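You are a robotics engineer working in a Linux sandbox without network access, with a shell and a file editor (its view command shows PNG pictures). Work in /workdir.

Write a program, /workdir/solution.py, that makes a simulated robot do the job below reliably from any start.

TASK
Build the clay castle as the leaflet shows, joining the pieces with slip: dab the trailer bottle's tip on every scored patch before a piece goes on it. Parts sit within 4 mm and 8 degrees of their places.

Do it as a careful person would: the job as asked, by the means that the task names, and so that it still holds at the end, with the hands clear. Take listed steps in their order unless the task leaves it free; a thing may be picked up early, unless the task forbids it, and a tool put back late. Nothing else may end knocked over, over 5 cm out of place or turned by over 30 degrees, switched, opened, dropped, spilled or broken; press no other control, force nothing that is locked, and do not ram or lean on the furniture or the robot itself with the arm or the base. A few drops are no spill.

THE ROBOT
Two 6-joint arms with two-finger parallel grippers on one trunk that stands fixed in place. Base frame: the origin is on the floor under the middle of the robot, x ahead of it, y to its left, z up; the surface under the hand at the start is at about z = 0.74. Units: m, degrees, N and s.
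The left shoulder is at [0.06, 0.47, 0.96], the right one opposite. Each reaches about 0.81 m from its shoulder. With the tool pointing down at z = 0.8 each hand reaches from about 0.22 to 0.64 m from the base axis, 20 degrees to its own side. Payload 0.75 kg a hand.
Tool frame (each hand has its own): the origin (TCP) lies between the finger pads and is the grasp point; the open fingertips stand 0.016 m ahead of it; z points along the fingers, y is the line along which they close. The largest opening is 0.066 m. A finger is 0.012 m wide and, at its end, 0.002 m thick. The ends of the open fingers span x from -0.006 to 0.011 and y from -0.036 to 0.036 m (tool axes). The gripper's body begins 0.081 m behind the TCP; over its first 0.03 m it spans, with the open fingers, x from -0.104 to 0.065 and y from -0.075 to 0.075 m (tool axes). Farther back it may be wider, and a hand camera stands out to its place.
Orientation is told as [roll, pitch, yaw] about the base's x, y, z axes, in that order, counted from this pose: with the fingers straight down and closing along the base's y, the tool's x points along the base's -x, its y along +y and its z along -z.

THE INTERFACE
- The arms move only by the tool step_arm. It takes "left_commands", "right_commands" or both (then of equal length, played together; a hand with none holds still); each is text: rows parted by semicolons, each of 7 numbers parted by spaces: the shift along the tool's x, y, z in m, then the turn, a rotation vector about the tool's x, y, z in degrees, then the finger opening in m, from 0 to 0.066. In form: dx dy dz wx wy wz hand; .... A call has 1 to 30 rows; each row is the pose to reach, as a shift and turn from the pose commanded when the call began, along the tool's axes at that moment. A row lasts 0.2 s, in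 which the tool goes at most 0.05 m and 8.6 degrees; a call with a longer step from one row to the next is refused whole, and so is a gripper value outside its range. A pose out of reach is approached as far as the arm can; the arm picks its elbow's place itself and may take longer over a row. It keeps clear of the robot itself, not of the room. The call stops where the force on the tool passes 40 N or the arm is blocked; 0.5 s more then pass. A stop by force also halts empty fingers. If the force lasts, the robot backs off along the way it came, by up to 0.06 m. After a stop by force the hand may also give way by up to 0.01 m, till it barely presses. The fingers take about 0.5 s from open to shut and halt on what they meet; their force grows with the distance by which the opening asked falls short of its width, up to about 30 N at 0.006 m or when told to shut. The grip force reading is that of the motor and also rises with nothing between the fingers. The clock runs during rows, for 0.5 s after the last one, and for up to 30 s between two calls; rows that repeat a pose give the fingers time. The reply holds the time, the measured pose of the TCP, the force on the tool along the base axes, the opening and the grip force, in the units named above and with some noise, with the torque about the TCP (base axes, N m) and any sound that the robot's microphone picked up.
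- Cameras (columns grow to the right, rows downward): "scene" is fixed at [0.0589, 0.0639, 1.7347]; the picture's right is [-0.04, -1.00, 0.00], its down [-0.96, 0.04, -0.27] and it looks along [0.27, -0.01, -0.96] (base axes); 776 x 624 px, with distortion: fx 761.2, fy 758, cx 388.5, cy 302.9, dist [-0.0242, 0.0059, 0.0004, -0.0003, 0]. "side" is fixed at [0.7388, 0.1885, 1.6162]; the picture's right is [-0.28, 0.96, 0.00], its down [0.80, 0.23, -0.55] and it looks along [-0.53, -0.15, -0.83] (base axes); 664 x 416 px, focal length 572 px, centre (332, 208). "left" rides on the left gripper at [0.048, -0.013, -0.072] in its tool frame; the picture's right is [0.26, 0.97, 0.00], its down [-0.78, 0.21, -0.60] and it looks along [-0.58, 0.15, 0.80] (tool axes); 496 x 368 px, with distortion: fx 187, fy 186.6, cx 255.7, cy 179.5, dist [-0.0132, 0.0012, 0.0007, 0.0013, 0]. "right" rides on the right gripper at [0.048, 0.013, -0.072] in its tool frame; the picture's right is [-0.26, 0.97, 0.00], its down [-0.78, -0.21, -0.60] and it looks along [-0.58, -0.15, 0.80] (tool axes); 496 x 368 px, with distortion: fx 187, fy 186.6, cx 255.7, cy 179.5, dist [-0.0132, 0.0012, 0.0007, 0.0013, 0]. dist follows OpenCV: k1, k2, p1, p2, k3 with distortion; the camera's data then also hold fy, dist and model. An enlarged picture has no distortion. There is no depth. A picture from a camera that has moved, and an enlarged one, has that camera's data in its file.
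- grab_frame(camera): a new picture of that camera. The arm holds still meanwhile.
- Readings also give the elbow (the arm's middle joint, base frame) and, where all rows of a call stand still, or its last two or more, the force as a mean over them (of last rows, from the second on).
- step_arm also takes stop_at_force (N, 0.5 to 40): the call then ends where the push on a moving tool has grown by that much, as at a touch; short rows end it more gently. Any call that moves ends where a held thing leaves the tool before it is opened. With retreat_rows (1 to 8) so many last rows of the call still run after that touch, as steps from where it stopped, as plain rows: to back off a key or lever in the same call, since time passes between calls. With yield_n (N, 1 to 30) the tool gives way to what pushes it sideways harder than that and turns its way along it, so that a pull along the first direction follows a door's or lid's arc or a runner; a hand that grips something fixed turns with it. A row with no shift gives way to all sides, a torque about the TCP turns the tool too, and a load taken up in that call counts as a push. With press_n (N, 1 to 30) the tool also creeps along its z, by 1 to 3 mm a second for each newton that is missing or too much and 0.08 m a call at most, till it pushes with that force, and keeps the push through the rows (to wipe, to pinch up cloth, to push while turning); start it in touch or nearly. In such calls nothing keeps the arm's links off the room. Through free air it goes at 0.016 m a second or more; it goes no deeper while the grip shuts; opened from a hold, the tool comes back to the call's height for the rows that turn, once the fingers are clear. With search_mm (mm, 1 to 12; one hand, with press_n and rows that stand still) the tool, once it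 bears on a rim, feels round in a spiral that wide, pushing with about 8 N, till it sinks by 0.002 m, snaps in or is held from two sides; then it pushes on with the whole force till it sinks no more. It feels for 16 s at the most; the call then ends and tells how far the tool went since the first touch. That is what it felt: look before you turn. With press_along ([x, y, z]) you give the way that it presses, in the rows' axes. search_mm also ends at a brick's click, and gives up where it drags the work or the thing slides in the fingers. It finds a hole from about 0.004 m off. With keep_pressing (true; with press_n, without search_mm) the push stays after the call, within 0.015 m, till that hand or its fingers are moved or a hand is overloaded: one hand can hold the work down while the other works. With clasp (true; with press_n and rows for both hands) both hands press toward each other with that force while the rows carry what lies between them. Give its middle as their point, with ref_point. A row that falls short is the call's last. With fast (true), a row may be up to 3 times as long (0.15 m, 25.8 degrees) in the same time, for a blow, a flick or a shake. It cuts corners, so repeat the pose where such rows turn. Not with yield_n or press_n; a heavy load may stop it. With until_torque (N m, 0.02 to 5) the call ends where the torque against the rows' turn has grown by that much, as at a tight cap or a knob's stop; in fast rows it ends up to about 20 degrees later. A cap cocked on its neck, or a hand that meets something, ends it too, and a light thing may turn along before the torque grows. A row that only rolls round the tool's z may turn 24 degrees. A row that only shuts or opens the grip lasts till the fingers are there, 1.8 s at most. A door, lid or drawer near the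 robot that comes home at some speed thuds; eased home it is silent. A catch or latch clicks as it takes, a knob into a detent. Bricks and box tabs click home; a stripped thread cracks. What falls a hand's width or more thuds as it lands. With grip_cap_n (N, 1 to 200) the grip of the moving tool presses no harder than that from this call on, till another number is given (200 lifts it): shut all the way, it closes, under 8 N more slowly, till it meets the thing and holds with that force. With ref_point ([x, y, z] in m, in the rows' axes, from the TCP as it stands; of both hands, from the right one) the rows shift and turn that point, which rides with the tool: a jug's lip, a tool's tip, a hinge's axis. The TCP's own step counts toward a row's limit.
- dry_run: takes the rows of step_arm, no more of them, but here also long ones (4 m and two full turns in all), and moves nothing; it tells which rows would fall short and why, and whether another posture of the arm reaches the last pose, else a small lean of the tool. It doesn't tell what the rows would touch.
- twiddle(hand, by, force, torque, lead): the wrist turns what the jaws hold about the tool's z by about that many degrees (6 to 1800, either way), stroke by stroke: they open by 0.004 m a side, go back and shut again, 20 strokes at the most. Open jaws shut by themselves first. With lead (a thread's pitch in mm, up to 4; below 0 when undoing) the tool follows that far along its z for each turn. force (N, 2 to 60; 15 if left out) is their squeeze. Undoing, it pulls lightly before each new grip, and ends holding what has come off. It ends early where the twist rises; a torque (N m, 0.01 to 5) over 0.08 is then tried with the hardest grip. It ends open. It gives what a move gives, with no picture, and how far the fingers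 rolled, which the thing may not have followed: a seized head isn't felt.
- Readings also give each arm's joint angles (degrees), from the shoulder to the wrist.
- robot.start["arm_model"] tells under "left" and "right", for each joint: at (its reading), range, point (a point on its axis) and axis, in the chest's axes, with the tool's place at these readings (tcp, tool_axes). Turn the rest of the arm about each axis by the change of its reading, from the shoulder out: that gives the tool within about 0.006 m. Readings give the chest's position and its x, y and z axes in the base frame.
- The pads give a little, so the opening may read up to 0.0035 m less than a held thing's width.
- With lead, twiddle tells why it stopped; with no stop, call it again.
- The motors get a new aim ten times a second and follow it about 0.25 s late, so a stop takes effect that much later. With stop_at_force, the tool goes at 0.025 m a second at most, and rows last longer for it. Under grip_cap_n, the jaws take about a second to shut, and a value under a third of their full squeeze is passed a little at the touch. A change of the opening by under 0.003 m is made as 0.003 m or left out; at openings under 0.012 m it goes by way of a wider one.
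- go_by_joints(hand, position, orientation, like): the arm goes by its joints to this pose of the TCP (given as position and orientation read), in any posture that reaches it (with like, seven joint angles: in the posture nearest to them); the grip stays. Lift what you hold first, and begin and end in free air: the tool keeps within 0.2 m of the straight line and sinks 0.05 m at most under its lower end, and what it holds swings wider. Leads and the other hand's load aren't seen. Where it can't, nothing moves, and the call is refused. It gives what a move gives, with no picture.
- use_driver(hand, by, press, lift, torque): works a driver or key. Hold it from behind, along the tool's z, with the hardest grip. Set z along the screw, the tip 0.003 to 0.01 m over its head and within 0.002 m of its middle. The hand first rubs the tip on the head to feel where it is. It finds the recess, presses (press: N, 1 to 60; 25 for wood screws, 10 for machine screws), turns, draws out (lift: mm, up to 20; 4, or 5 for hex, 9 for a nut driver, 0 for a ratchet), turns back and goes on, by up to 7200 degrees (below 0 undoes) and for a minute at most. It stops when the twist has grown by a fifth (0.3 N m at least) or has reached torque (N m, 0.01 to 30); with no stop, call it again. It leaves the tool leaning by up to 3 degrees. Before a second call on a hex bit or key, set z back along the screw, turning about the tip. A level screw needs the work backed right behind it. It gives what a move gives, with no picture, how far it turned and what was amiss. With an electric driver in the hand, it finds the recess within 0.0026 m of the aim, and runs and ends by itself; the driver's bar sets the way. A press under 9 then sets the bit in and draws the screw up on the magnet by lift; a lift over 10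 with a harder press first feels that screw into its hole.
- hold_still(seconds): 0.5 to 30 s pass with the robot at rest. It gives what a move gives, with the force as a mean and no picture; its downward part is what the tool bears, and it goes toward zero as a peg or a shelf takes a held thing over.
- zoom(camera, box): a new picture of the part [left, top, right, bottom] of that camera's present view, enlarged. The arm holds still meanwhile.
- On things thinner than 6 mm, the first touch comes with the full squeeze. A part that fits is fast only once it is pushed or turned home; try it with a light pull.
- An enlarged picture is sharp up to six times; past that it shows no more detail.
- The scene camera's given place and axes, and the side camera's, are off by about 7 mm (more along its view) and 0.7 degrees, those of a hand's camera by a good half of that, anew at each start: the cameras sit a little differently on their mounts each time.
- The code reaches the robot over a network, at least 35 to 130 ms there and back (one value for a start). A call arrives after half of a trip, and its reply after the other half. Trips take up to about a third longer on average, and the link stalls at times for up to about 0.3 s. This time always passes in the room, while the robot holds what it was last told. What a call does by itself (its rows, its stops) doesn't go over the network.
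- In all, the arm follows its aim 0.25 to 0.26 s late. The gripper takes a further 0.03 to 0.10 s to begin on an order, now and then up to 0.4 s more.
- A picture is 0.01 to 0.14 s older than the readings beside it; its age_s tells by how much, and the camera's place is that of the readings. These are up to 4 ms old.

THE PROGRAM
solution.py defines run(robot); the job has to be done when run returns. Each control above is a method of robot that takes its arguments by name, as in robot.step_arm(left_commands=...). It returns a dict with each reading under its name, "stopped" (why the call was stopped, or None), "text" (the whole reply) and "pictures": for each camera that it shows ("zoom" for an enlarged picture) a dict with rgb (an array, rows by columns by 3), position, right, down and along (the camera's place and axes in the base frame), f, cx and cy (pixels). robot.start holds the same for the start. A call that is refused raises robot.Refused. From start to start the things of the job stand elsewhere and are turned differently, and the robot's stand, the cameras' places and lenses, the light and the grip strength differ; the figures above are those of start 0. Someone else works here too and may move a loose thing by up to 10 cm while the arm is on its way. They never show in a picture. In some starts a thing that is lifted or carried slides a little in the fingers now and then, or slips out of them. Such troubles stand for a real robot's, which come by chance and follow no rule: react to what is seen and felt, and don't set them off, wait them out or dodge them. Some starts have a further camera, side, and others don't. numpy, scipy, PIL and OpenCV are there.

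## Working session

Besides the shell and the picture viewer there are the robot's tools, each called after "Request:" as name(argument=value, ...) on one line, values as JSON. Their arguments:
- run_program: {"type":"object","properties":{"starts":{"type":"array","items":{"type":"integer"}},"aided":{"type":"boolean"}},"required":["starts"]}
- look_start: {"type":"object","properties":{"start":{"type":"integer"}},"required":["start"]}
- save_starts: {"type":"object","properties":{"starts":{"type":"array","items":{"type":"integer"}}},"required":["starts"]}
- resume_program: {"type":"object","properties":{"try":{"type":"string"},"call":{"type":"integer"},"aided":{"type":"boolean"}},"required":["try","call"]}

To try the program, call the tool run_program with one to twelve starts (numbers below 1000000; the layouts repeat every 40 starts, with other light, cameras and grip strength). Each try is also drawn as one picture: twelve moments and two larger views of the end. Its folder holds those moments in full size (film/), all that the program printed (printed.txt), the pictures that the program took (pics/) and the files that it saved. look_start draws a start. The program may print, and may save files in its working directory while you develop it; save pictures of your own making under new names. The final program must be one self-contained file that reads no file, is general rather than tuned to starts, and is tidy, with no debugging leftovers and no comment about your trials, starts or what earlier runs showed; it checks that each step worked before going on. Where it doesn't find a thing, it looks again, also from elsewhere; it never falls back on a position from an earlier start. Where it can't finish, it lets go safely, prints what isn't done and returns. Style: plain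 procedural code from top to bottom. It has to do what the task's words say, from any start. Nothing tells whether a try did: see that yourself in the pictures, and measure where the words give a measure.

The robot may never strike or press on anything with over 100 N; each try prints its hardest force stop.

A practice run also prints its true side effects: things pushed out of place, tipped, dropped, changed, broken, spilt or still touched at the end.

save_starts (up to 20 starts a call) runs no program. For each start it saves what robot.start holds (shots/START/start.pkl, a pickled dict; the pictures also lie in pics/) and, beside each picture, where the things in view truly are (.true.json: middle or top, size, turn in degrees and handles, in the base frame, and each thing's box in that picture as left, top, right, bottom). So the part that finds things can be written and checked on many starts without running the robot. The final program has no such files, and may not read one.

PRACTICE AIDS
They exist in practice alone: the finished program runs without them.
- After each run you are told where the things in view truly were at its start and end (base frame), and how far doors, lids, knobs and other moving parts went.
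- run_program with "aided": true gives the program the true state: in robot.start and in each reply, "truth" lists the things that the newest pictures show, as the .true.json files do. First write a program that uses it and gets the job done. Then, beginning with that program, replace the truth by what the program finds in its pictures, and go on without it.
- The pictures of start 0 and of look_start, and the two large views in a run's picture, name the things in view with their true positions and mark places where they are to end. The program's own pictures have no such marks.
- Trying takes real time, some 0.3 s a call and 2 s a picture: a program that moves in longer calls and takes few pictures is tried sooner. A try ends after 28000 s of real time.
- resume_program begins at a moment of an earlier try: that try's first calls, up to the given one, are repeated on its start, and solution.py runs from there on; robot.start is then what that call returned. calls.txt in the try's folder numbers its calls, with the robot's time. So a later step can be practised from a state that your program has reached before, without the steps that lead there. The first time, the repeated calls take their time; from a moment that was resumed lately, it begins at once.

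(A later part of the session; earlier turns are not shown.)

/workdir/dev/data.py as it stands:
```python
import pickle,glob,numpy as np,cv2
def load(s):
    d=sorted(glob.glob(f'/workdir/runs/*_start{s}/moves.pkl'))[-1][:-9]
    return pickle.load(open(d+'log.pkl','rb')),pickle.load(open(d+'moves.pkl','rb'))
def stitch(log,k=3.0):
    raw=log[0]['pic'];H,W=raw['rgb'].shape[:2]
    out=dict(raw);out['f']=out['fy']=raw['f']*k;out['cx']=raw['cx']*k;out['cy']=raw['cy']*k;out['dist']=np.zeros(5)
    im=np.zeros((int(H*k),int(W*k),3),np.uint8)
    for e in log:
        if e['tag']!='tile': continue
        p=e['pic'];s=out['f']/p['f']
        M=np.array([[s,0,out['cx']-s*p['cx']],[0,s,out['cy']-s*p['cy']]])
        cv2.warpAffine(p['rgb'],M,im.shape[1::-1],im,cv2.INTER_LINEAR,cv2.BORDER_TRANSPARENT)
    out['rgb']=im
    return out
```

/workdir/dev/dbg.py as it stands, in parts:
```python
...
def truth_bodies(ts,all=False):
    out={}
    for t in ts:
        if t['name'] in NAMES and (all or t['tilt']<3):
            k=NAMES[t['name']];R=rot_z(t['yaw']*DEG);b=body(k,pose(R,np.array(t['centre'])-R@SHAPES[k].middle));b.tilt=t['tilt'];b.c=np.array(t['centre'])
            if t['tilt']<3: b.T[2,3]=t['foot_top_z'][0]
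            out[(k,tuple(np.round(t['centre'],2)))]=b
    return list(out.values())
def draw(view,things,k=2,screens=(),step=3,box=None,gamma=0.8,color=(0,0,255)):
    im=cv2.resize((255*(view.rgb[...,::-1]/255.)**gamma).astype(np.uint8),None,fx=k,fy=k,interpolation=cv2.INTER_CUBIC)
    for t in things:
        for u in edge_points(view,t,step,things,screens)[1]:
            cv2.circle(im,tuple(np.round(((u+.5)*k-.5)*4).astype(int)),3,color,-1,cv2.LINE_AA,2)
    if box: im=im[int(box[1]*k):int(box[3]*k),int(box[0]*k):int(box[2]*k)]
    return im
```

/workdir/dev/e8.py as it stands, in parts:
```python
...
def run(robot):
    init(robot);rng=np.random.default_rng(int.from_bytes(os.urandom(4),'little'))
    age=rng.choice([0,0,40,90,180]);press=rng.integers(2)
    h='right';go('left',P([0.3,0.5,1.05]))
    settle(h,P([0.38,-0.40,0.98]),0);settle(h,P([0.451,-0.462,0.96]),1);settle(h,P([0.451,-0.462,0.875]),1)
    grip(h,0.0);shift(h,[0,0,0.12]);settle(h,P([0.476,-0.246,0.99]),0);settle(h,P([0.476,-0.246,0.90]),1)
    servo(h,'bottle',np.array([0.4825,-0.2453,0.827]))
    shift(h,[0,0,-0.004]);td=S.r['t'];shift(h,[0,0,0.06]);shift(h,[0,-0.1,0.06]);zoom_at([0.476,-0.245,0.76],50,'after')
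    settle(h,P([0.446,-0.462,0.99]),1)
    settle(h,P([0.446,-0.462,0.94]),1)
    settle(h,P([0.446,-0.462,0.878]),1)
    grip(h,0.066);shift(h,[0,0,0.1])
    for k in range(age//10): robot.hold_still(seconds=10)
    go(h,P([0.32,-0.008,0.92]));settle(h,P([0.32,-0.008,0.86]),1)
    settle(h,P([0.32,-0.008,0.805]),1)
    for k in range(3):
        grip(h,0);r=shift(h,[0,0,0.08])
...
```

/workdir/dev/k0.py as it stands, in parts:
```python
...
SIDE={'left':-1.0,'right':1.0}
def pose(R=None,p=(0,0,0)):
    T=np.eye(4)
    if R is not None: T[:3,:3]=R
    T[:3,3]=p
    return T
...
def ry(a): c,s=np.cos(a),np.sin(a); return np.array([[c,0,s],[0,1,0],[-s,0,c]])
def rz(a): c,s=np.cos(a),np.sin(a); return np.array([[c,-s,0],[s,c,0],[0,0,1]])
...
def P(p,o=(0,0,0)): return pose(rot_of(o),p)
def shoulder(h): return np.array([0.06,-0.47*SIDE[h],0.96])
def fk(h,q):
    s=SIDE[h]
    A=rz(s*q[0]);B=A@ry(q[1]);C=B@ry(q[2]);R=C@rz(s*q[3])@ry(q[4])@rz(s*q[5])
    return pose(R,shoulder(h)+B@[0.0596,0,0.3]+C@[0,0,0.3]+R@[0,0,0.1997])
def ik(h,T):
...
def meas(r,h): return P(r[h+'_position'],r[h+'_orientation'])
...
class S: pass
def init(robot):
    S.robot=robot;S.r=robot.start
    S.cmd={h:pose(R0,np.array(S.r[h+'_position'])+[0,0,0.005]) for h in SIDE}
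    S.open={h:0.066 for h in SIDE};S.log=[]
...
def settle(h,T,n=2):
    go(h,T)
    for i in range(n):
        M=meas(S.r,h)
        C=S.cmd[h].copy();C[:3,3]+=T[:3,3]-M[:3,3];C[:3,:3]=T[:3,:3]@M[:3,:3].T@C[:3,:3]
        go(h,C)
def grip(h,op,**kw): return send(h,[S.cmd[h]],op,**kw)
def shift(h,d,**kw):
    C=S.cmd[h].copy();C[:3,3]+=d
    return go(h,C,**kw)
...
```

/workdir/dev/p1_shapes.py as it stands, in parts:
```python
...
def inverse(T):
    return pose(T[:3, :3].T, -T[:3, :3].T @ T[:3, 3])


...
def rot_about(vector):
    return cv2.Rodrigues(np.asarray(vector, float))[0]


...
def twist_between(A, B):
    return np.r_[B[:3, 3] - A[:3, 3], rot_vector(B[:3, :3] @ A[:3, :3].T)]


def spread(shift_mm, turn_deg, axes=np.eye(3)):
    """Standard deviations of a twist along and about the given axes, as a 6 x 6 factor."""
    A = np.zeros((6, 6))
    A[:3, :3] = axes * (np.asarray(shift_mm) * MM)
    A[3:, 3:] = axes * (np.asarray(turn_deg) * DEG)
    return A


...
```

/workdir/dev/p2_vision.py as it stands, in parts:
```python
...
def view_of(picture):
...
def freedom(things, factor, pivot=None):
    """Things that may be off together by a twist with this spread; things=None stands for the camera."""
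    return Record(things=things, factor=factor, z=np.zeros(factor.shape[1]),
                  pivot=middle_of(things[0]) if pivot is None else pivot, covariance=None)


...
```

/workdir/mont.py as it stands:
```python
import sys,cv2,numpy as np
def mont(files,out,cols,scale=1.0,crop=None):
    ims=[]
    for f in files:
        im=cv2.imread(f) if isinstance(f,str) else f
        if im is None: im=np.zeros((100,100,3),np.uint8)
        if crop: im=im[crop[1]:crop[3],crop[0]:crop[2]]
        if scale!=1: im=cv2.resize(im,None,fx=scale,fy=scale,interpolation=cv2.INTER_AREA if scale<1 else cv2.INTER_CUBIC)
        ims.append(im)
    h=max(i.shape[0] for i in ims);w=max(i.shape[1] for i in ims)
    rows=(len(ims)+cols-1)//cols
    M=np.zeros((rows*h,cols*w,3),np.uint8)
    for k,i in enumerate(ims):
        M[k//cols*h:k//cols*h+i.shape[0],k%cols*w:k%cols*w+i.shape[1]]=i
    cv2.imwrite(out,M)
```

```bash
cd /workdir; ls runs/017_start83/pics | grep zoom | head; python3 -c "
import glob,cv2
from mont import mont
L=[]
for s in (83,123,163,243,283,43):
    f=sorted(glob.glob(f'runs/017_start{s}/pics/*zoom*.png'))[0]; im=cv2.imread(f);h,w=im.shape[:2]; L.append(cv2.resize(im[h//5:-h//5,w//5:-w//5],(330,260)))
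f=sorted(glob.glob('runs/006_start3/pics/*zoom*.png'))[-1]; im=cv2.imread(f);h,w=im.shape[:2];L.append(cv2.resize(im[h//5:-h//5,w//5:-w//5],(330,260)))
f=sorted(glob.glob('runs/015_start3/pics/*zoom*.png'))[-1]; im=cv2.imread(f);h,w=im.shape[:2];L.append(cv2.resize(im[h//5:-h//5,w//5:-w//5],(330,260)))
mont(L,'/tmp/a.png',4,1.0)
"
```

```text
032_zoom.json
032_zoom.png
```

View /tmp/a.png

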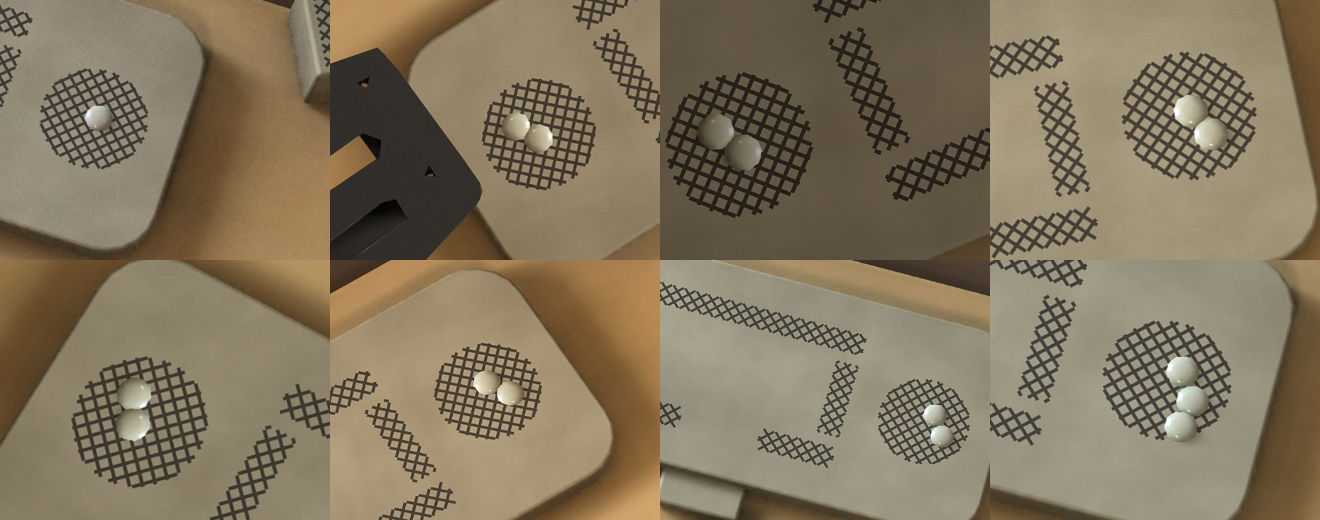

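```bash
cd /workdir; tail -14 runs/017_start83/calls.txt; cat > dev/e9.py <<'EOF'
def trh(name):
    for c in ('right','scene'):
        L=[t for t in S.robot.grab_frame(camera=c)['truth'] if name in t['name'] and t['centre'][1]<-0.15]
        if L: return L[0]
def pull(tag):
    h='right'
    a=trh('tower')['centre'];b=trh('floor')['centre']
    grip(h,0);shift(h,[0,0,0.03]);c=trh('floor')['centre'];d=trh('tower')['centre']
    shift(h,[0,0,-0.03])
    print(tag,'t',S.r['t'],'err',np.round((np.array(a)-b-[0.0065,-0.0683,0.04])*1000),'floor z',c[2],'tower z',d[2])
def run(robot):
    init(robot);h='right'
    for k in range(4): robot.hold_still(seconds=30)
    pull('120 s more')
    grip(h,0)
    for k in range(20):
        shift(h,[0,0,-0.003])
        if S.r['right_ft_force'][2]>14: break
    robot.hold_still(seconds=5);print(k,S.r['right_ft_force']);shift(h,[0,0,0.010]);grip(h,0.066)
    robot.hold_still(seconds=20);robot.hold_still(seconds=20)
    pull('pressed');grip(h,0.066)
EOF
cat dev/k0.py dev/e9.py > solution.py
```

```text
67 146.9 s grab_frame
68 147.7 s step_arm
69 147.8 s grab_frame
70 148.7 s step_arm
71 169.3 s hold_still
72 189.8 s hold_still
73 189.9 s grab_frame
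74 189.9 s grab_frame
75 191.1 s step_arm
76 192.1 s step_arm
77 192.1 s grab_frame
78 192.2 s grab_frame
79 193.2 s step_arm
80 194.1 s step_arm
```

Request:
resume_program(try="runs/017_start83", call=72, aided=true)

```text
start 83: the program ran to its end; ended at 373 s after 30 calls; force stops 0; side effects: none; picture: runs/018_start83/film.png
truly, at the start (base frame, m): castle floor middle [0.476, -0.177, 0.753], turned -90.0 degrees; gate wall middle [0.432, 0.013, 0.776], turned -90.0 degrees; window wall middle [0.504, -0.002, 0.776], turned -90.0 degrees; short wall middle [0.446, 0.134, 0.776], turned 51.0 degrees; round tower middle [0.32, -0.008, 0.783], turned -97.0 degrees; cone roof middle [0.311, -0.145, 0.769], turned -2.0 degrees; short wall middle [0.38, -0.18, 0.776], turned 119.0 degrees; round tower middle [0.342, 0.087, 0.783], turned 176.0 degrees; cone roof middle [0.33, -0.47, 0.769], turned 34.0 degrees; battlement roof middle [0.338, -0.293, 0.758], turned 90.0 degrees; square turret middle [0.53, -0.31, 0.762], turned -64.0 degrees; pyramid spire middle [0.433, -0.38, 0.765], turned 15.0 degrees; slip trailer bottle middle [0.451, -0.462, 0.829], turned -90.0 degrees; trailer stand middle [0.451, -0.462, 0.786], turned -90.0 degrees; clay pieces board middle [0.422, -0.177, 0.744], turned -90.0 degrees; castle leaflet middle [0.672, -0.19, 0.873], turned -90.0 degrees
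truly, at the end (base frame, m): castle floor middle [0.476, -0.181, 0.753], turned -90.0 degrees; gate wall middle [0.432, 0.013, 0.776], turned -90.0 degrees; window wall middle [0.504, -0.002, 0.776], turned -90.0 degrees; short wall middle [0.446, 0.134, 0.776], turned 51.0 degrees; round tower middle [0.491, -0.247, 0.793], turned -96.0 degrees; cone roof middle [0.311, -0.145, 0.769], turned -2.0 degrees; short wall middle [0.38, -0.18, 0.776], turned 119.0 degrees; round tower middle [0.342, 0.087, 0.783], turned 176.0 degrees; cone roof middle [0.33, -0.47, 0.769], turned 34.0 degrees; battlement roof middle [0.338, -0.293, 0.758], turned 90.0 degrees; square turret middle [0.53, -0.31, 0.762], turned -64.0 degrees; pyramid spire middle [0.433, -0.38, 0.765], turned 15.0 degrees; clay pieces board middle [0.423, -0.176, 0.744], turned -90.0 degrees; castle leaflet middle [0.672, -0.19, 0.873], turned -90.0 degrees; trailer stand middle [0.446, -0.462, 0.786], turned -90.0 degrees; slip trailer bottle middle [0.446, -0.462, 0.829], turned -97.0 degrees
120 s more t 315.7 err [1. 1. 0.] floor z 0.753 tower z 0.812
4 [-3.3, -1.9, 14.5]
pressed t 372.4 err [6. 3. 0.] floor z 0.753 tower z 0.811
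```

```bash
cd /workdir; grep zoom runs/017_start83/calls.txt runs/017_start163/calls.txt; python3 - <<'EOF'
s=open('dev/e8.py').read()
a=s.index("def run(robot):");b=s.index("    settle(h,P([0.446,-0.462,0.99]),1)")
s=s[:a]+'''def run(robot):
    init(robot);h='right';S.open[h]=0;S.cmd[h]=meas(S.r,h);S.cmd[h][2,3]+=0.012;td=S.r['t']
    age=0 if td>WHEN else 500;press=0
'''+s[b:]
open('dev/e10.py','w').write(s)
EOF
(cat dev/k0.py; echo "WHEN=0"; cat dev/e10.py) > solution.py
```

```text
runs/017_start83/calls.txt:28 24.8 s zoom
runs/017_start163/calls.txt:28 26.4 s zoom
```

Request:
resume_program(try="runs/017_start83", call=32, aided=true)

```text
start 83: the program ran to its end; ended at 105 s after 47 calls; force stops 0; side effects: none; picture: runs/019_start83/film.png
truly, at the start (base frame, m): castle floor middle [0.476, -0.177, 0.753], turned -90.0 degrees; gate wall middle [0.432, 0.013, 0.776], turned -90.0 degrees; window wall middle [0.504, -0.002, 0.776], turned -90.0 degrees; short wall middle [0.446, 0.134, 0.776], turned 51.0 degrees; round tower middle [0.32, -0.008, 0.783], turned -97.0 degrees; cone roof middle [0.311, -0.145, 0.769], turned -2.0 degrees; short wall middle [0.38, -0.18, 0.776], turned 119.0 degrees; round tower middle [0.342, 0.087, 0.783], turned 176.0 degrees; cone roof middle [0.33, -0.47, 0.769], turned 34.0 degrees; battlement roof middle [0.338, -0.293, 0.758], turned 90.0 degrees; square turret middle [0.53, -0.31, 0.762], turned -64.0 degrees; pyramid spire middle [0.433, -0.38, 0.765], turned 15.0 degrees; slip trailer bottle middle [0.451, -0.462, 0.829], turned -90.0 degrees; trailer stand middle [0.451, -0.462, 0.786], turned -90.0 degrees; clay pieces board middle [0.422, -0.177, 0.744], turned -90.0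 degrees; castle leaflet middle [0.672, -0.19, 0.873], turned -90.0 degrees
truly, at the end (base frame, m): castle floor middle [0.476, -0.18, 0.753], turned -90.0 degrees; gate wall middle [0.432, 0.013, 0.776], turned -90.0 degrees; window wall middle [0.504, -0.002, 0.776], turned -90.0 degrees; short wall middle [0.446, 0.134, 0.776], turned 51.0 degrees; round tower middle [0.485, -0.245, 0.793], turned -97.0 degrees; cone roof middle [0.311, -0.145, 0.769], turned -2.0 degrees; short wall middle [0.38, -0.18, 0.776], turned 119.0 degrees; round tower middle [0.342, 0.087, 0.783], turned 176.0 degrees; cone roof middle [0.33, -0.47, 0.769], turned 34.0 degrees; battlement roof middle [0.338, -0.293, 0.758], turned 90.0 degrees; square turret middle [0.53, -0.31, 0.762], turned -64.0 degrees; pyramid spire middle [0.433, -0.38, 0.765], turned 15.0 degrees; clay pieces board middle [0.422, -0.177, 0.744], turned -90.0 degrees; castle leaflet middle [0.672, -0.19, 0.873], turned -90.0 degrees; trailer stand middle [0.446, -0.462, 0.786], turned -90.0 degrees; slip trailer bottle middle [0.449, -0.462, 0.829], turned -97.0 degrees
age 30 press 0 [2.3, 0.9, -0.1] err [1. 1. 1.] floor z 0.753 tower z 0.81
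```

```bash
cd /workdir; (cat dev/k0.py; echo "WHEN=1000"; cat dev/e10.py) > solution.py
```

```text
(no output)
```

Request:
resume_program(try="runs/017_start163", call=28, aided=true)

```text
start 163: the program ran to its end; ended at 634 s after 93 calls; force stops 0; side effects: none; picture: runs/020_start163/film.png
truly, at the start (base frame, m): castle floor middle [0.476, -0.177, 0.753], turned -90.0 degrees; gate wall middle [0.432, 0.013, 0.776], turned -90.0 degrees; window wall middle [0.504, -0.002, 0.776], turned -90.0 degrees; short wall middle [0.446, 0.134, 0.776], turned 51.0 degrees; round tower middle [0.32, -0.008, 0.783], turned -97.0 degrees; cone roof middle [0.311, -0.145, 0.769], turned -2.0 degrees; short wall middle [0.38, -0.18, 0.776], turned 119.0 degrees; round tower middle [0.342, 0.087, 0.783], turned 176.0 degrees; cone roof middle [0.329, -0.47, 0.769], turned 34.0 degrees; battlement roof middle [0.338, -0.293, 0.758], turned 90.0 degrees; square turret middle [0.53, -0.31, 0.762], turned -64.0 degrees; pyramid spire middle [0.433, -0.38, 0.765], turned 15.0 degrees; clay pieces board middle [0.422, -0.177, 0.744], turned -90.0 degrees; slip trailer bottle middle [0.451, -0.462, 0.829], turned -90.0 degrees; wire scoring tool middle [0.573, 0.109, 0.746], turned -86.0 degrees; trailer stand middle [0.451, -0.462, 0.786], turned -90.0 degrees
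truly, at the end (base frame, m): castle floor middle [0.476, -0.177, 0.753], turned -90.0 degrees; gate wall middle [0.432, 0.013, 0.776], turned -90.0 degrees; window wall middle [0.504, -0.002, 0.776], turned -90.0 degrees; short wall middle [0.446, 0.134, 0.776], turned 51.0 degrees; round tower middle [0.485, -0.246, 0.793], turned -97.0 degrees; cone roof middle [0.311, -0.145, 0.769], turned -2.0 degrees; short wall middle [0.38, -0.18, 0.776], turned 119.0 degrees; round tower middle [0.342, 0.087, 0.783], turned 176.0 degrees; cone roof middle [0.329, -0.47, 0.769], turned 34.0 degrees; battlement roof middle [0.338, -0.293, 0.758], turned 90.0 degrees; square turret middle [0.53, -0.31, 0.762], turned -64.0 degrees; pyramid spire middle [0.433, -0.38, 0.765], turned 15.0 degrees; clay pieces board middle [0.422, -0.177, 0.744], turned -90.0 degrees; castle leaflet middle [0.672, -0.19, 0.873], turned -90.0 degrees; trailer stand middle [0.448, -0.462, 0.786], turned -90.0 degrees; slip trailer bottle middle [0.446, -0.463, 0.829], turned -90.0 degrees
age 560 press 0 [5.4, 3.2, 3.0] err [-0.  0.  0.] floor z 0.753 tower z 0.812
```

```bash
cd /workdir
python3 - <<'EOF'
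import json
T=json.load(open('truth_all.json'))
for s in range(40):
    L=[(t['name'],t['centre'],t['yaw'],t['tilt'],t['foot_top_z']) for t in T[str(s)] if t['name'] in('short wall','round tower','square turret') and t['tilt']>2]
    for l in L: print(s,*l)
EOF
```

```text
2 square turret [0.496, 0.121, 0.758] -90.0 22 [0.739, 0.777]
4 short wall [0.358, 0.238, 0.744] 145.0 90 [0.739, 0.749]
4 square turret [0.507, -0.343, 0.754] 99.0 90 [0.739, 0.769]
6 square turret [0.495, 0.115, 0.759] -163.0 34 [0.739, 0.78]
8 round tower [0.626, 0.246, 0.768] 59.0 99 [0.742, 0.794]
9 short wall [0.639, 0.294, 0.763] 5.0 107 [0.739, 0.787]
11 round tower [0.515, 0.101, 0.776] -15.0 44 [0.736, 0.816]
12 round tower [0.32, 0.405, 0.757] -1.0 90 [0.732, 0.782]
16 round tower [0.215, 0.207, 0.758] 0.0 90 [0.732, 0.783]
17 round tower [0.477, 0.353, 0.758] 177.0 90 [0.735, 0.781]
19 short wall [0.609, -0.001, 0.769] -178.0 54 [0.739, 0.798]
19 round tower [0.615, 0.19, 0.768] -26.0 69 [0.736, 0.8]
19 square turret [0.364, 0.237, 0.754] 164.0 90 [0.739, 0.769]
20 round tower [0.573, 0.205, 0.768] 102.0 99 [0.738, 0.798]
22 round tower [0.539, 0.088, 0.759] 87.0 93 [0.732, 0.786]
24 round tower [0.575, 0.252, 0.769] -89.0 91 [0.743, 0.795]
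24 round tower [0.404, 0.355, 0.758] 176.0 90 [0.733, 0.782]
26 round tower [0.379, 0.267, 0.757] -177.0 90 [0.732, 0.782]
27 round tower [0.568, 0.237, 0.758] -88.0 91 [0.734, 0.782]
27 square turret [0.364, 0.389, 0.754] -12.0 90 [0.739, 0.769]
28 round tower [0.526, 0.287, 0.768] -120.0 98 [0.742, 0.794]
28 short wall [0.359, 0.356, 0.744] -169.0 90 [0.739, 0.749]
29 round tower [0.573, 0.244, 0.768] -104.0 101 [0.737, 0.799]
30 short wall [0.464, 0.112, 0.77] -174.0 44 [0.739, 0.801]
31 square turret [0.554, 0.212, 0.759] -102.0 64 [0.739, 0.779]
32 short wall [0.634, 0.193, 0.757] 97.0 92 [0.75, 0.763]
35 short wall [0.495, 0.075, 0.751] -94.0 102 [0.739, 0.763]
35 short wall [0.212, 0.203, 0.744] 42.0 90 [0.739, 0.749]
38 round tower [0.457, 0.255, 0.758] -3.0 90 [0.733, 0.782]
```

```bash
cd /workdir; cat > /tmp/t1.py <<'EOF'
exec(open('/workdir/dev/dbg.py').read())
ims=[]
for s in (0,8):
    log,mv=load(s)
    allt={}
    for e in log:
        for t in e['truth'] or []: allt[(t['name'],tuple(np.round(t['centre'],2)))]=t
    for e in log:
        if e['tag']!='cal': continue
        B=truth_bodies(allt.values())
        v=view_of(e['pic']);T0=v.T.copy();t0=time.time()
        tool=v.T[:3,3]
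        f=freedom(None,spread([8]*3,[3]*3),pivot=v.T[:3,3].copy())
        m=fit(v,B,[f],step=3)
        f2=freedom(None,spread([2]*3,[1]*3),pivot=v.T[:3,3].copy())
        m=fit(v,B,[f2],step=3)
        tw=twist_between(T0,v.T)
        print(s,e['cam'],'m %.2f'%m,tw[:3]*1000,tw[3:]/DEG,'%.2fs'%(time.time()-t0))
        if len(ims)<6 and s==8: ims.append(draw(v,B,1,step=4))
mont(ims,'/tmp/a.png',3,1.0)
EOF
python3 /tmp/t1.py
```

```text
0 left m 0.71 [-4.302 -5.219  2.159] [-1.104  0.154  1.763] 0.29s
0 left m 0.73 [-1.396 -7.349  0.014] [-1.     0.513  1.466] 0.24s
0 left m 0.66 [-4.735 -5.457  1.199] [-1.248  0.138  1.699] 0.23s
0 left m 0.75 [-0.918 -7.977  0.706] [-0.857  0.472  1.614] 0.22s
0 left m 0.68 [-2.558 -8.707  1.187] [-0.829  0.535  1.717] 0.24s
0 right m 0.70 [ 8.486 -6.006  0.778] [ 1.191  1.735 -1.454] 0.23s
0 right m 0.75 [ 4.31  -0.157 -1.664] [ 0.94   2.012 -1.603] 0.21s
0 right m 0.81 [ 6.882 -0.691  0.294] [ 0.65   2.256 -1.524] 0.23s
0 right m 0.82 [8.217 0.597 2.525] [ 1.47   1.904 -1.51 ] 0.20s
0 right m 0.76 [ 9.031 -7.316 -0.543] [ 0.24   1.491 -2.049] 0.21s
8 left m 0.84 [2.141 4.835 2.761] [-2.914  5.099  6.014] 0.24s
8 left m 0.73 [1.816 3.881 3.736] [-2.549  3.889  6.518] 0.23s
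8 left m 0.79 [4.918 5.863 6.414] [-1.577  3.749  5.495] 0.23s
8 left m 0.75 [4.078 4.482 5.561] [-2.595  4.359  6.395] 0.22s
8 left m 0.76 [3.687 4.02  4.386] [-1.591  3.8    5.992] 0.21s
8 right m 0.82 [-8.25   2.998 -1.202] [ 2.22  -2.669  0.469] 0.19s
8 right m 0.73 [-5.538  0.337  0.42 ] [ 2.054 -3.096  0.434] 0.20s
8 right m 0.81 [-3.672 -1.333 -3.386] [-0.123 -2.568 -1.647] 0.22s
8 right m 0.84 [-8.39   1.787 -0.313] [ 1.773 -2.276  0.029] 0.21s
8 right m 0.79 [-5.227  0.661 -2.422] [ 1.337 -3.162 -1.256] 0.20s
```

View /tmp/a.png

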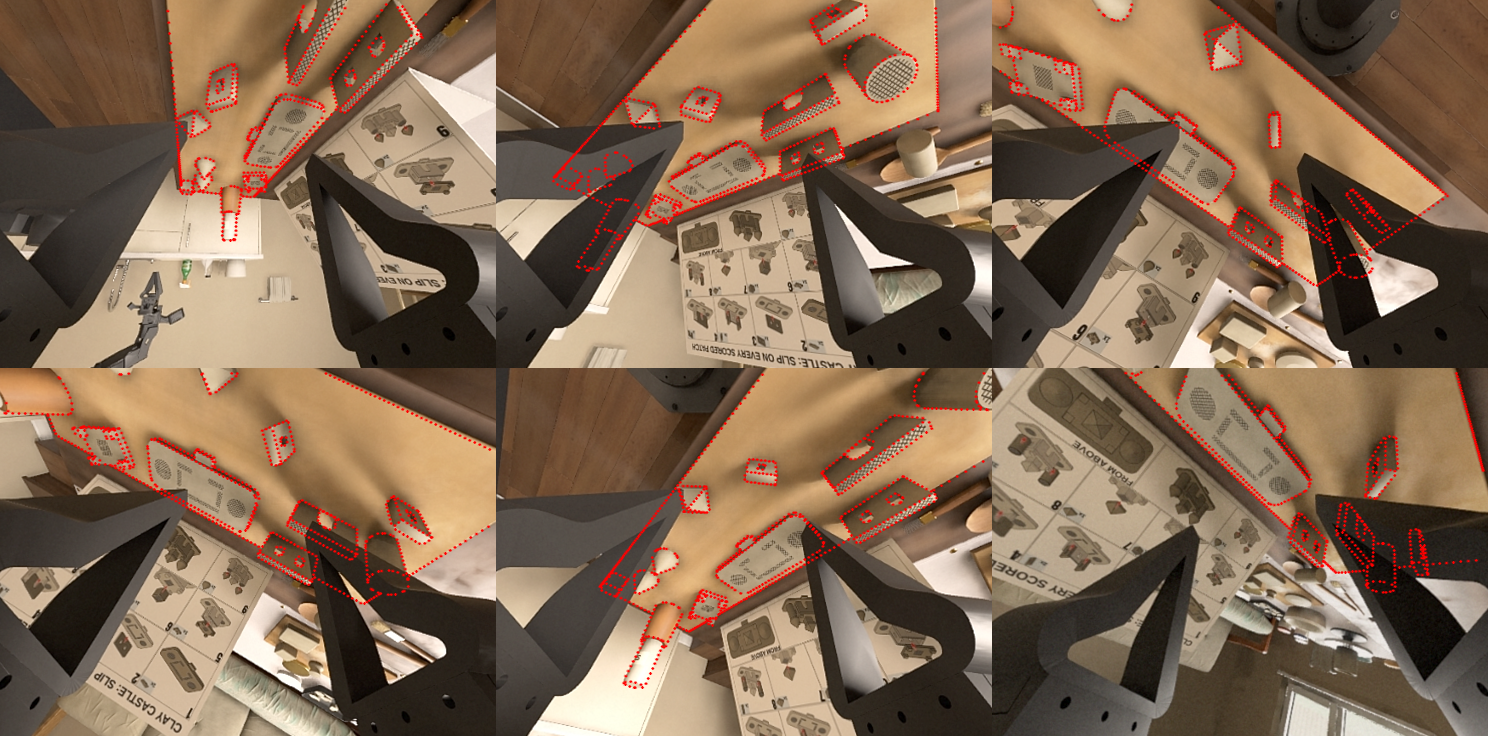

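```bash
cd /workdir; cat > /tmp/t2.py <<'EOF'
exec(open('/workdir/dev/dbg.py').read())
out=[]
for s in (4,9,19,35,0,2,6,8,11,12,16,20,22,24,27,28):
    log,mv=load(s)
    allt={}
    for e in log:
        for t in e['truth'] or []: allt[t['name'],tuple(np.round(t['centre'],2))]=t
    for e in log:
        if e['tag'] not in('cal','rev'): continue
        B=truth_bodies(allt.values())
        v=view_of(e['pic']);T0=v.T.copy();best=None
        for k in range(3):
            v.T=T0.copy()
            fit(v,B,[freedom(None,spread([8]*3,[3]*3),pivot=v.T[:3,3].copy())],step=3)
            f2=freedom(None,spread([5]*3,[2]*3),pivot=v.T[:3,3].copy())
            m=fit(v,B,[f2],step=2,wide=False)
            if best is None or m>best[0]: best=(m,v.T.copy(),f2.covariance)
            if m>0.65: break
        out.append(dict(s=s,h=e['cam'],tag=e['tag'],T0=T0,T=best[1],m=best[0],cov=best[2],r=e['r']))
pickle.dump(out,open('/tmp/cams.pkl','wb'))
print(np.round(np.percentile([o['m'] for o in out],[0,2,5,10,50,90]),2))
e=[e for e in log if e['tag']=='cal'][0]
print({k:v for k,v in e['pic'].items() if k!='rgb'}); print(e['r']['left_position'],e['r']['left_orientation'],e['r']['left_joint angles'])
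EOF
time python3 /tmp/t2.py; cp /tmp/cams.pkl dev/cams.pkl
```

```text
[0.56 0.63 0.65 0.68 0.75 0.82]
{'position': array([0.324, 0.129, 0.981]), 'right': array([ 0.291,  0.846, -0.448]), 'down': array([0.749, 0.09 , 0.656]), 'along': array([ 0.595, -0.526, -0.608]), 'f': 187.0, 'cx': 255.7, 'cy': 179.5, 'fy': 186.6, 'dist': array([-0.013,  0.001,  0.001,  0.001,  0.   ]), 'model': 'radial', 'age_s': 0.041}
[0.3742, 0.0823, 0.9264] [-23.9, -15.8, -28.0] [43.5, 18.5, 0.0, 95.8, 26.2, 47.2, -2.7]
real	0m48.902s
user	1m23.378s
sys	0m1.773s
```

```bash
cd /workdir; cat > /tmp/t3.py <<'EOF'
exec(open('/workdir/dev/dbg.py').read())
import k0
from scipy.optimize import least_squares
D=pickle.load(open('/workdir/dev/cams.pkl','rb'))
for h in ('left','right'):
    M=np.array([inverse(k0.meas(d['r'],h))@d['T0'] for d in D if d['h']==h])
    print(h,M.mean(0)[:3].round(4).tolist(),M.std(0)[:3].max(0))
MOUNT={h:np.array([inverse(k0.meas(d['r'],h))@d['T0'] for d in D if d['h']==h]).mean(0) for h in ('left','right')}
for h in MOUNT: MOUNT[h][:3,:3]=Rotation.from_matrix(MOUNT[h][:3,:3]).as_matrix()
def torques(h,q):
    s=k0.SIDE[h];A=k0.rz(s*q[0]);B=A@k0.ry(q[1]);C=B@k0.ry(q[2]);E=C@k0.rz(s*q[3]);F=E@k0.ry(q[4]);R=F@k0.rz(s*q[5])
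    el=B@[0.0596,0,0.3];wr=el+C@[0,0,0.3]
    ms=[(0.79,B@[0.02,0,0.21],1),(0.32,el+C@[0,0,0.105],2),(0.41,el+C@[0,0,0.25],3),(0.12,wr+F@[0,0,0.047],4),(0.9,wr+R@[-0.01,0,0.1],5)]
    axes=[s*UP,A[:,1],A[:,1],s*C[:,2],E[:,1],s*R[:,2]];pts=[0*el,0*el,el,wr,wr,wr]
    return np.array([sum(np.cross(p-pts[j],[0,0,-9.81*m])@axes[j] for m,p,k in ms if k>=j) for j in range(6)])
groups={}
for d in D:
    d['q']=k0.ik(d['h'],k0.meas(d['r'],d['h']));d['tau']=torques(d['h'],d['q'])
    groups.setdefault((d['s'],d['h']),[]).append(d)
def resid(d,x,c):
    T=k0.fk(d['h'],d['q']+x[:6]*DEG+c*DEG*d['tau'])@MOUNT[d['h']]
    T=T@pose(rot_about(x[9:12]*DEG),x[6:9]*MM)
    return twist_between(T,d['T'])
def run(usec,base):
    K=list(groups);
    R=[];X=[]
    for k in K:
        def f(x):
            c=np.r_[0,x[12:15],x[15],0]+usec
            r=[]
            for d in groups[k]:
                e=resid(d,x,c)
                r+=list(e/np.r_[[MM]*3,[0.25*DEG]*3])
            return np.r_[r,x[:6]/2.0,x[6:9]/2.5,x[9:12]/0.3,x[12:16]/base]
        o=least_squares(f,np.zeros(16));X.append(o.x)
        R+=[resid(d,o.x,np.r_[0,o.x[12:16],0]+usec) for d in groups[k]]
    R=np.array(R);X=np.array(X)
    print('rms',np.sqrt((R**2).mean(0))*[1e3,1e3,1e3,57.3,57.3,57.3],'max',np.abs(R).max(0)*[1e3,1e3,1e3,57.3,57.3,57.3]);print(' mean',X.mean(0));print(' std',X.std(0))
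    return X
print('tau',np.mean([d['tau'] for d in D],0),np.std([d['tau'] for d in D],0))
run(np.zeros(6),1e-3)
X=run(np.zeros(6),0.5)
X=run(np.r_[0,X.mean(0)[12:16],0],0.2)
EOF
time python3 /tmp/t3.py
```

```text
left [[0.2557, -0.7756, -0.5771, 0.0483], [0.9667, 0.205, 0.1529, -0.0127], [-0.0003, -0.597, 0.8023, -0.0721]] [0.0016 0.0018 0.0013 0.0004]
right [[-0.2563, -0.7753, -0.5772, 0.0483], [0.9666, -0.2058, -0.1528, 0.0129], [-0.0003, -0.5971, 0.8022, -0.0726]] [0.0016 0.0017 0.0015 0.0004]
tau [0.     7.4843 4.3027 0.0148 0.2577 0.0073] [0.     1.7789 0.201  0.1916 0.1334 0.0216]
rms [0.9382 0.8434 0.7957 0.1814 0.2092 0.1632] max [6.762  4.4993 4.055  0.9365 1.1789 0.7593]
 mean [-0.0399 -0.0969  0.1895  0.3738 -0.3014 -0.1327 -0.5371 -1.4674 -0.7095 -0.1127 -0.0495 -0.025   0.     -0.     -0.     -0.    ]
 std [0.9561 0.696  0.879  1.9247 1.831  2.0252 2.2291 2.8836 3.8745 0.2909 0.1878 0.1523 0.     0.     0.     0.    ]
rms [0.8955 0.8438 0.6288 0.1703 0.2009 0.1512] max [6.4126 4.4334 4.1287 0.8197 1.1667 0.6109]
 mean [-0.0193 -0.2486  0.2096  0.3396 -0.2663 -0.0877 -0.5109 -1.4872 -0.568  -0.0926 -0.0374 -0.0172  0.0199 -0.0025  0.0003 -0.0876]
 std [0.9979 1.2526 0.6346 1.9517 1.7908 2.038  2.2308 2.9431 3.6655 0.2194 0.1794 0.1485 0.0984 0.1548 0.1788 0.1804]
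rms [0.8955 0.8467 0.6344 0.172  0.2063 0.154 ] max [6.2763 4.4509 4.0007 0.837  1.1996 0.6207]
 mean [-0.0198 -0.2582  0.2186  0.3417 -0.2643 -0.0938 -0.5145 -1.4934 -0.5663 -0.0937 -0.0379 -0.0175  0.0009 -0.0022 -0.0004 -0.0142]
 std [0.9963 1.2304 0.7591 1.945  1.7993 2.0344 2.2374 2.9482 3.6779 0.2314 0.1818 0.1497 0.0922 0.0519 0.0502 0.0382]
real	0m8.660s
user	0m8.790s
sys	0m0.052s
```

```bash
cd /workdir; cat > /tmp/t4.py <<'EOF'
exec(open('/workdir/dev/dbg.py').read())
ims=[]
for s in (0,22):
    log,mv=load(s)
    for e in log:
        if e['tag'] in('fingopen','fingshut') and (e['cam']=='right' or e['tag']=='fingopen'):
            v=view_of(e['pic']);ims.append(draw(v,[],1,gamma=0.5));print(s,e['cam'],e['r'][e['cam']+'_opening'],v.f,v.centre)
mont(ims,'/tmp/a.png',3,1.0)
EOF
python3 /tmp/t4.py
```

```text
0 left 0.066 460.5 [237.3 222.7]
0 right 0.066 460.5 [237.3 222.7]
0 right 0.0 460.5 [237.3 222.7]
22 left 0.066 460.5 [237.3 222.7]
22 right 0.066 460.5 [237.3 222.7]
22 right 0.0 460.5 [237.3 222.7]
```

View /tmp/a.png

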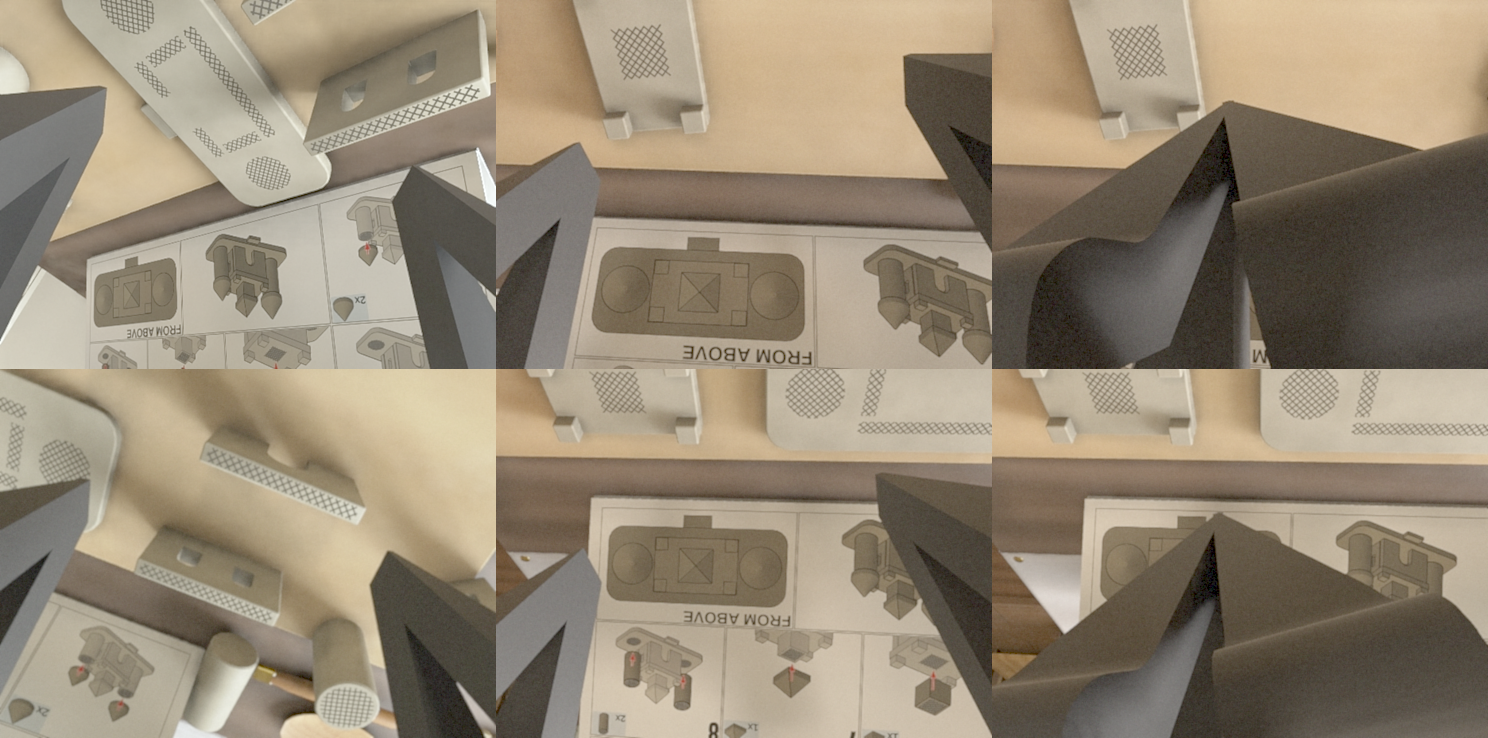

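```bash
cd /workdir; cat > /tmp/t5.py <<'EOF'
exec(open('/workdir/dev/dbg.py').read())
L=pickle.load(open('runs/011_start3/log.pkl','rb'))
for i,e in enumerate(L): print(i,e['tag'],e['cam'],e['box'],end=' | ')
ims=[draw(view_of(e['pic']),[],1) for e in L if e['box'] is not None and 'fing' not in e['tag']][:6]
mont(ims,'/tmp/a.png',3,0.9)
EOF
python3 /tmp/t5.py
```

```text
0 from-y scene [np.float64(299.90117283332484), np.float64(22.797966344039367), np.float64(639.9011728333248), np.float64(294.79796634403937)] | 1 a right None | 2 cone roof right [np.float64(176.56122309202294), np.float64(119.82641800332709), np.float64(260.56122309202294), np.float64(203.8264180033271)] | 3 pyramid spire right [np.float64(298.9928394371466), np.float64(103.99903991455972), np.float64(382.9928394371466), np.float64(187.99903991455972)] | 4 slip trailer bottle right [np.float64(234.32185181033503), np.float64(156.37793076377014), np.float64(384.32185181033503), np.float64(306.3779307637701)] | 5 a right None | 6 short wall right [np.float64(265.6421975954704), np.float64(116.61669539675219), np.float64(349.6421975954704), np.float64(200.6166953967522)] | 7 square turret right [np.float64(193.01022938025613), np.float64(184.18484420183154), np.float64(277.01022938025613), np.float64(268.18484420183154)] | 8 fing right None | 9 fingz right [170, 90, 360, 230] | 10 fing right None | 11 fingz right [170, 90, 360, 230] | 12 fing right None | 13 fingz right [170, 90, 360, 230] | 
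```

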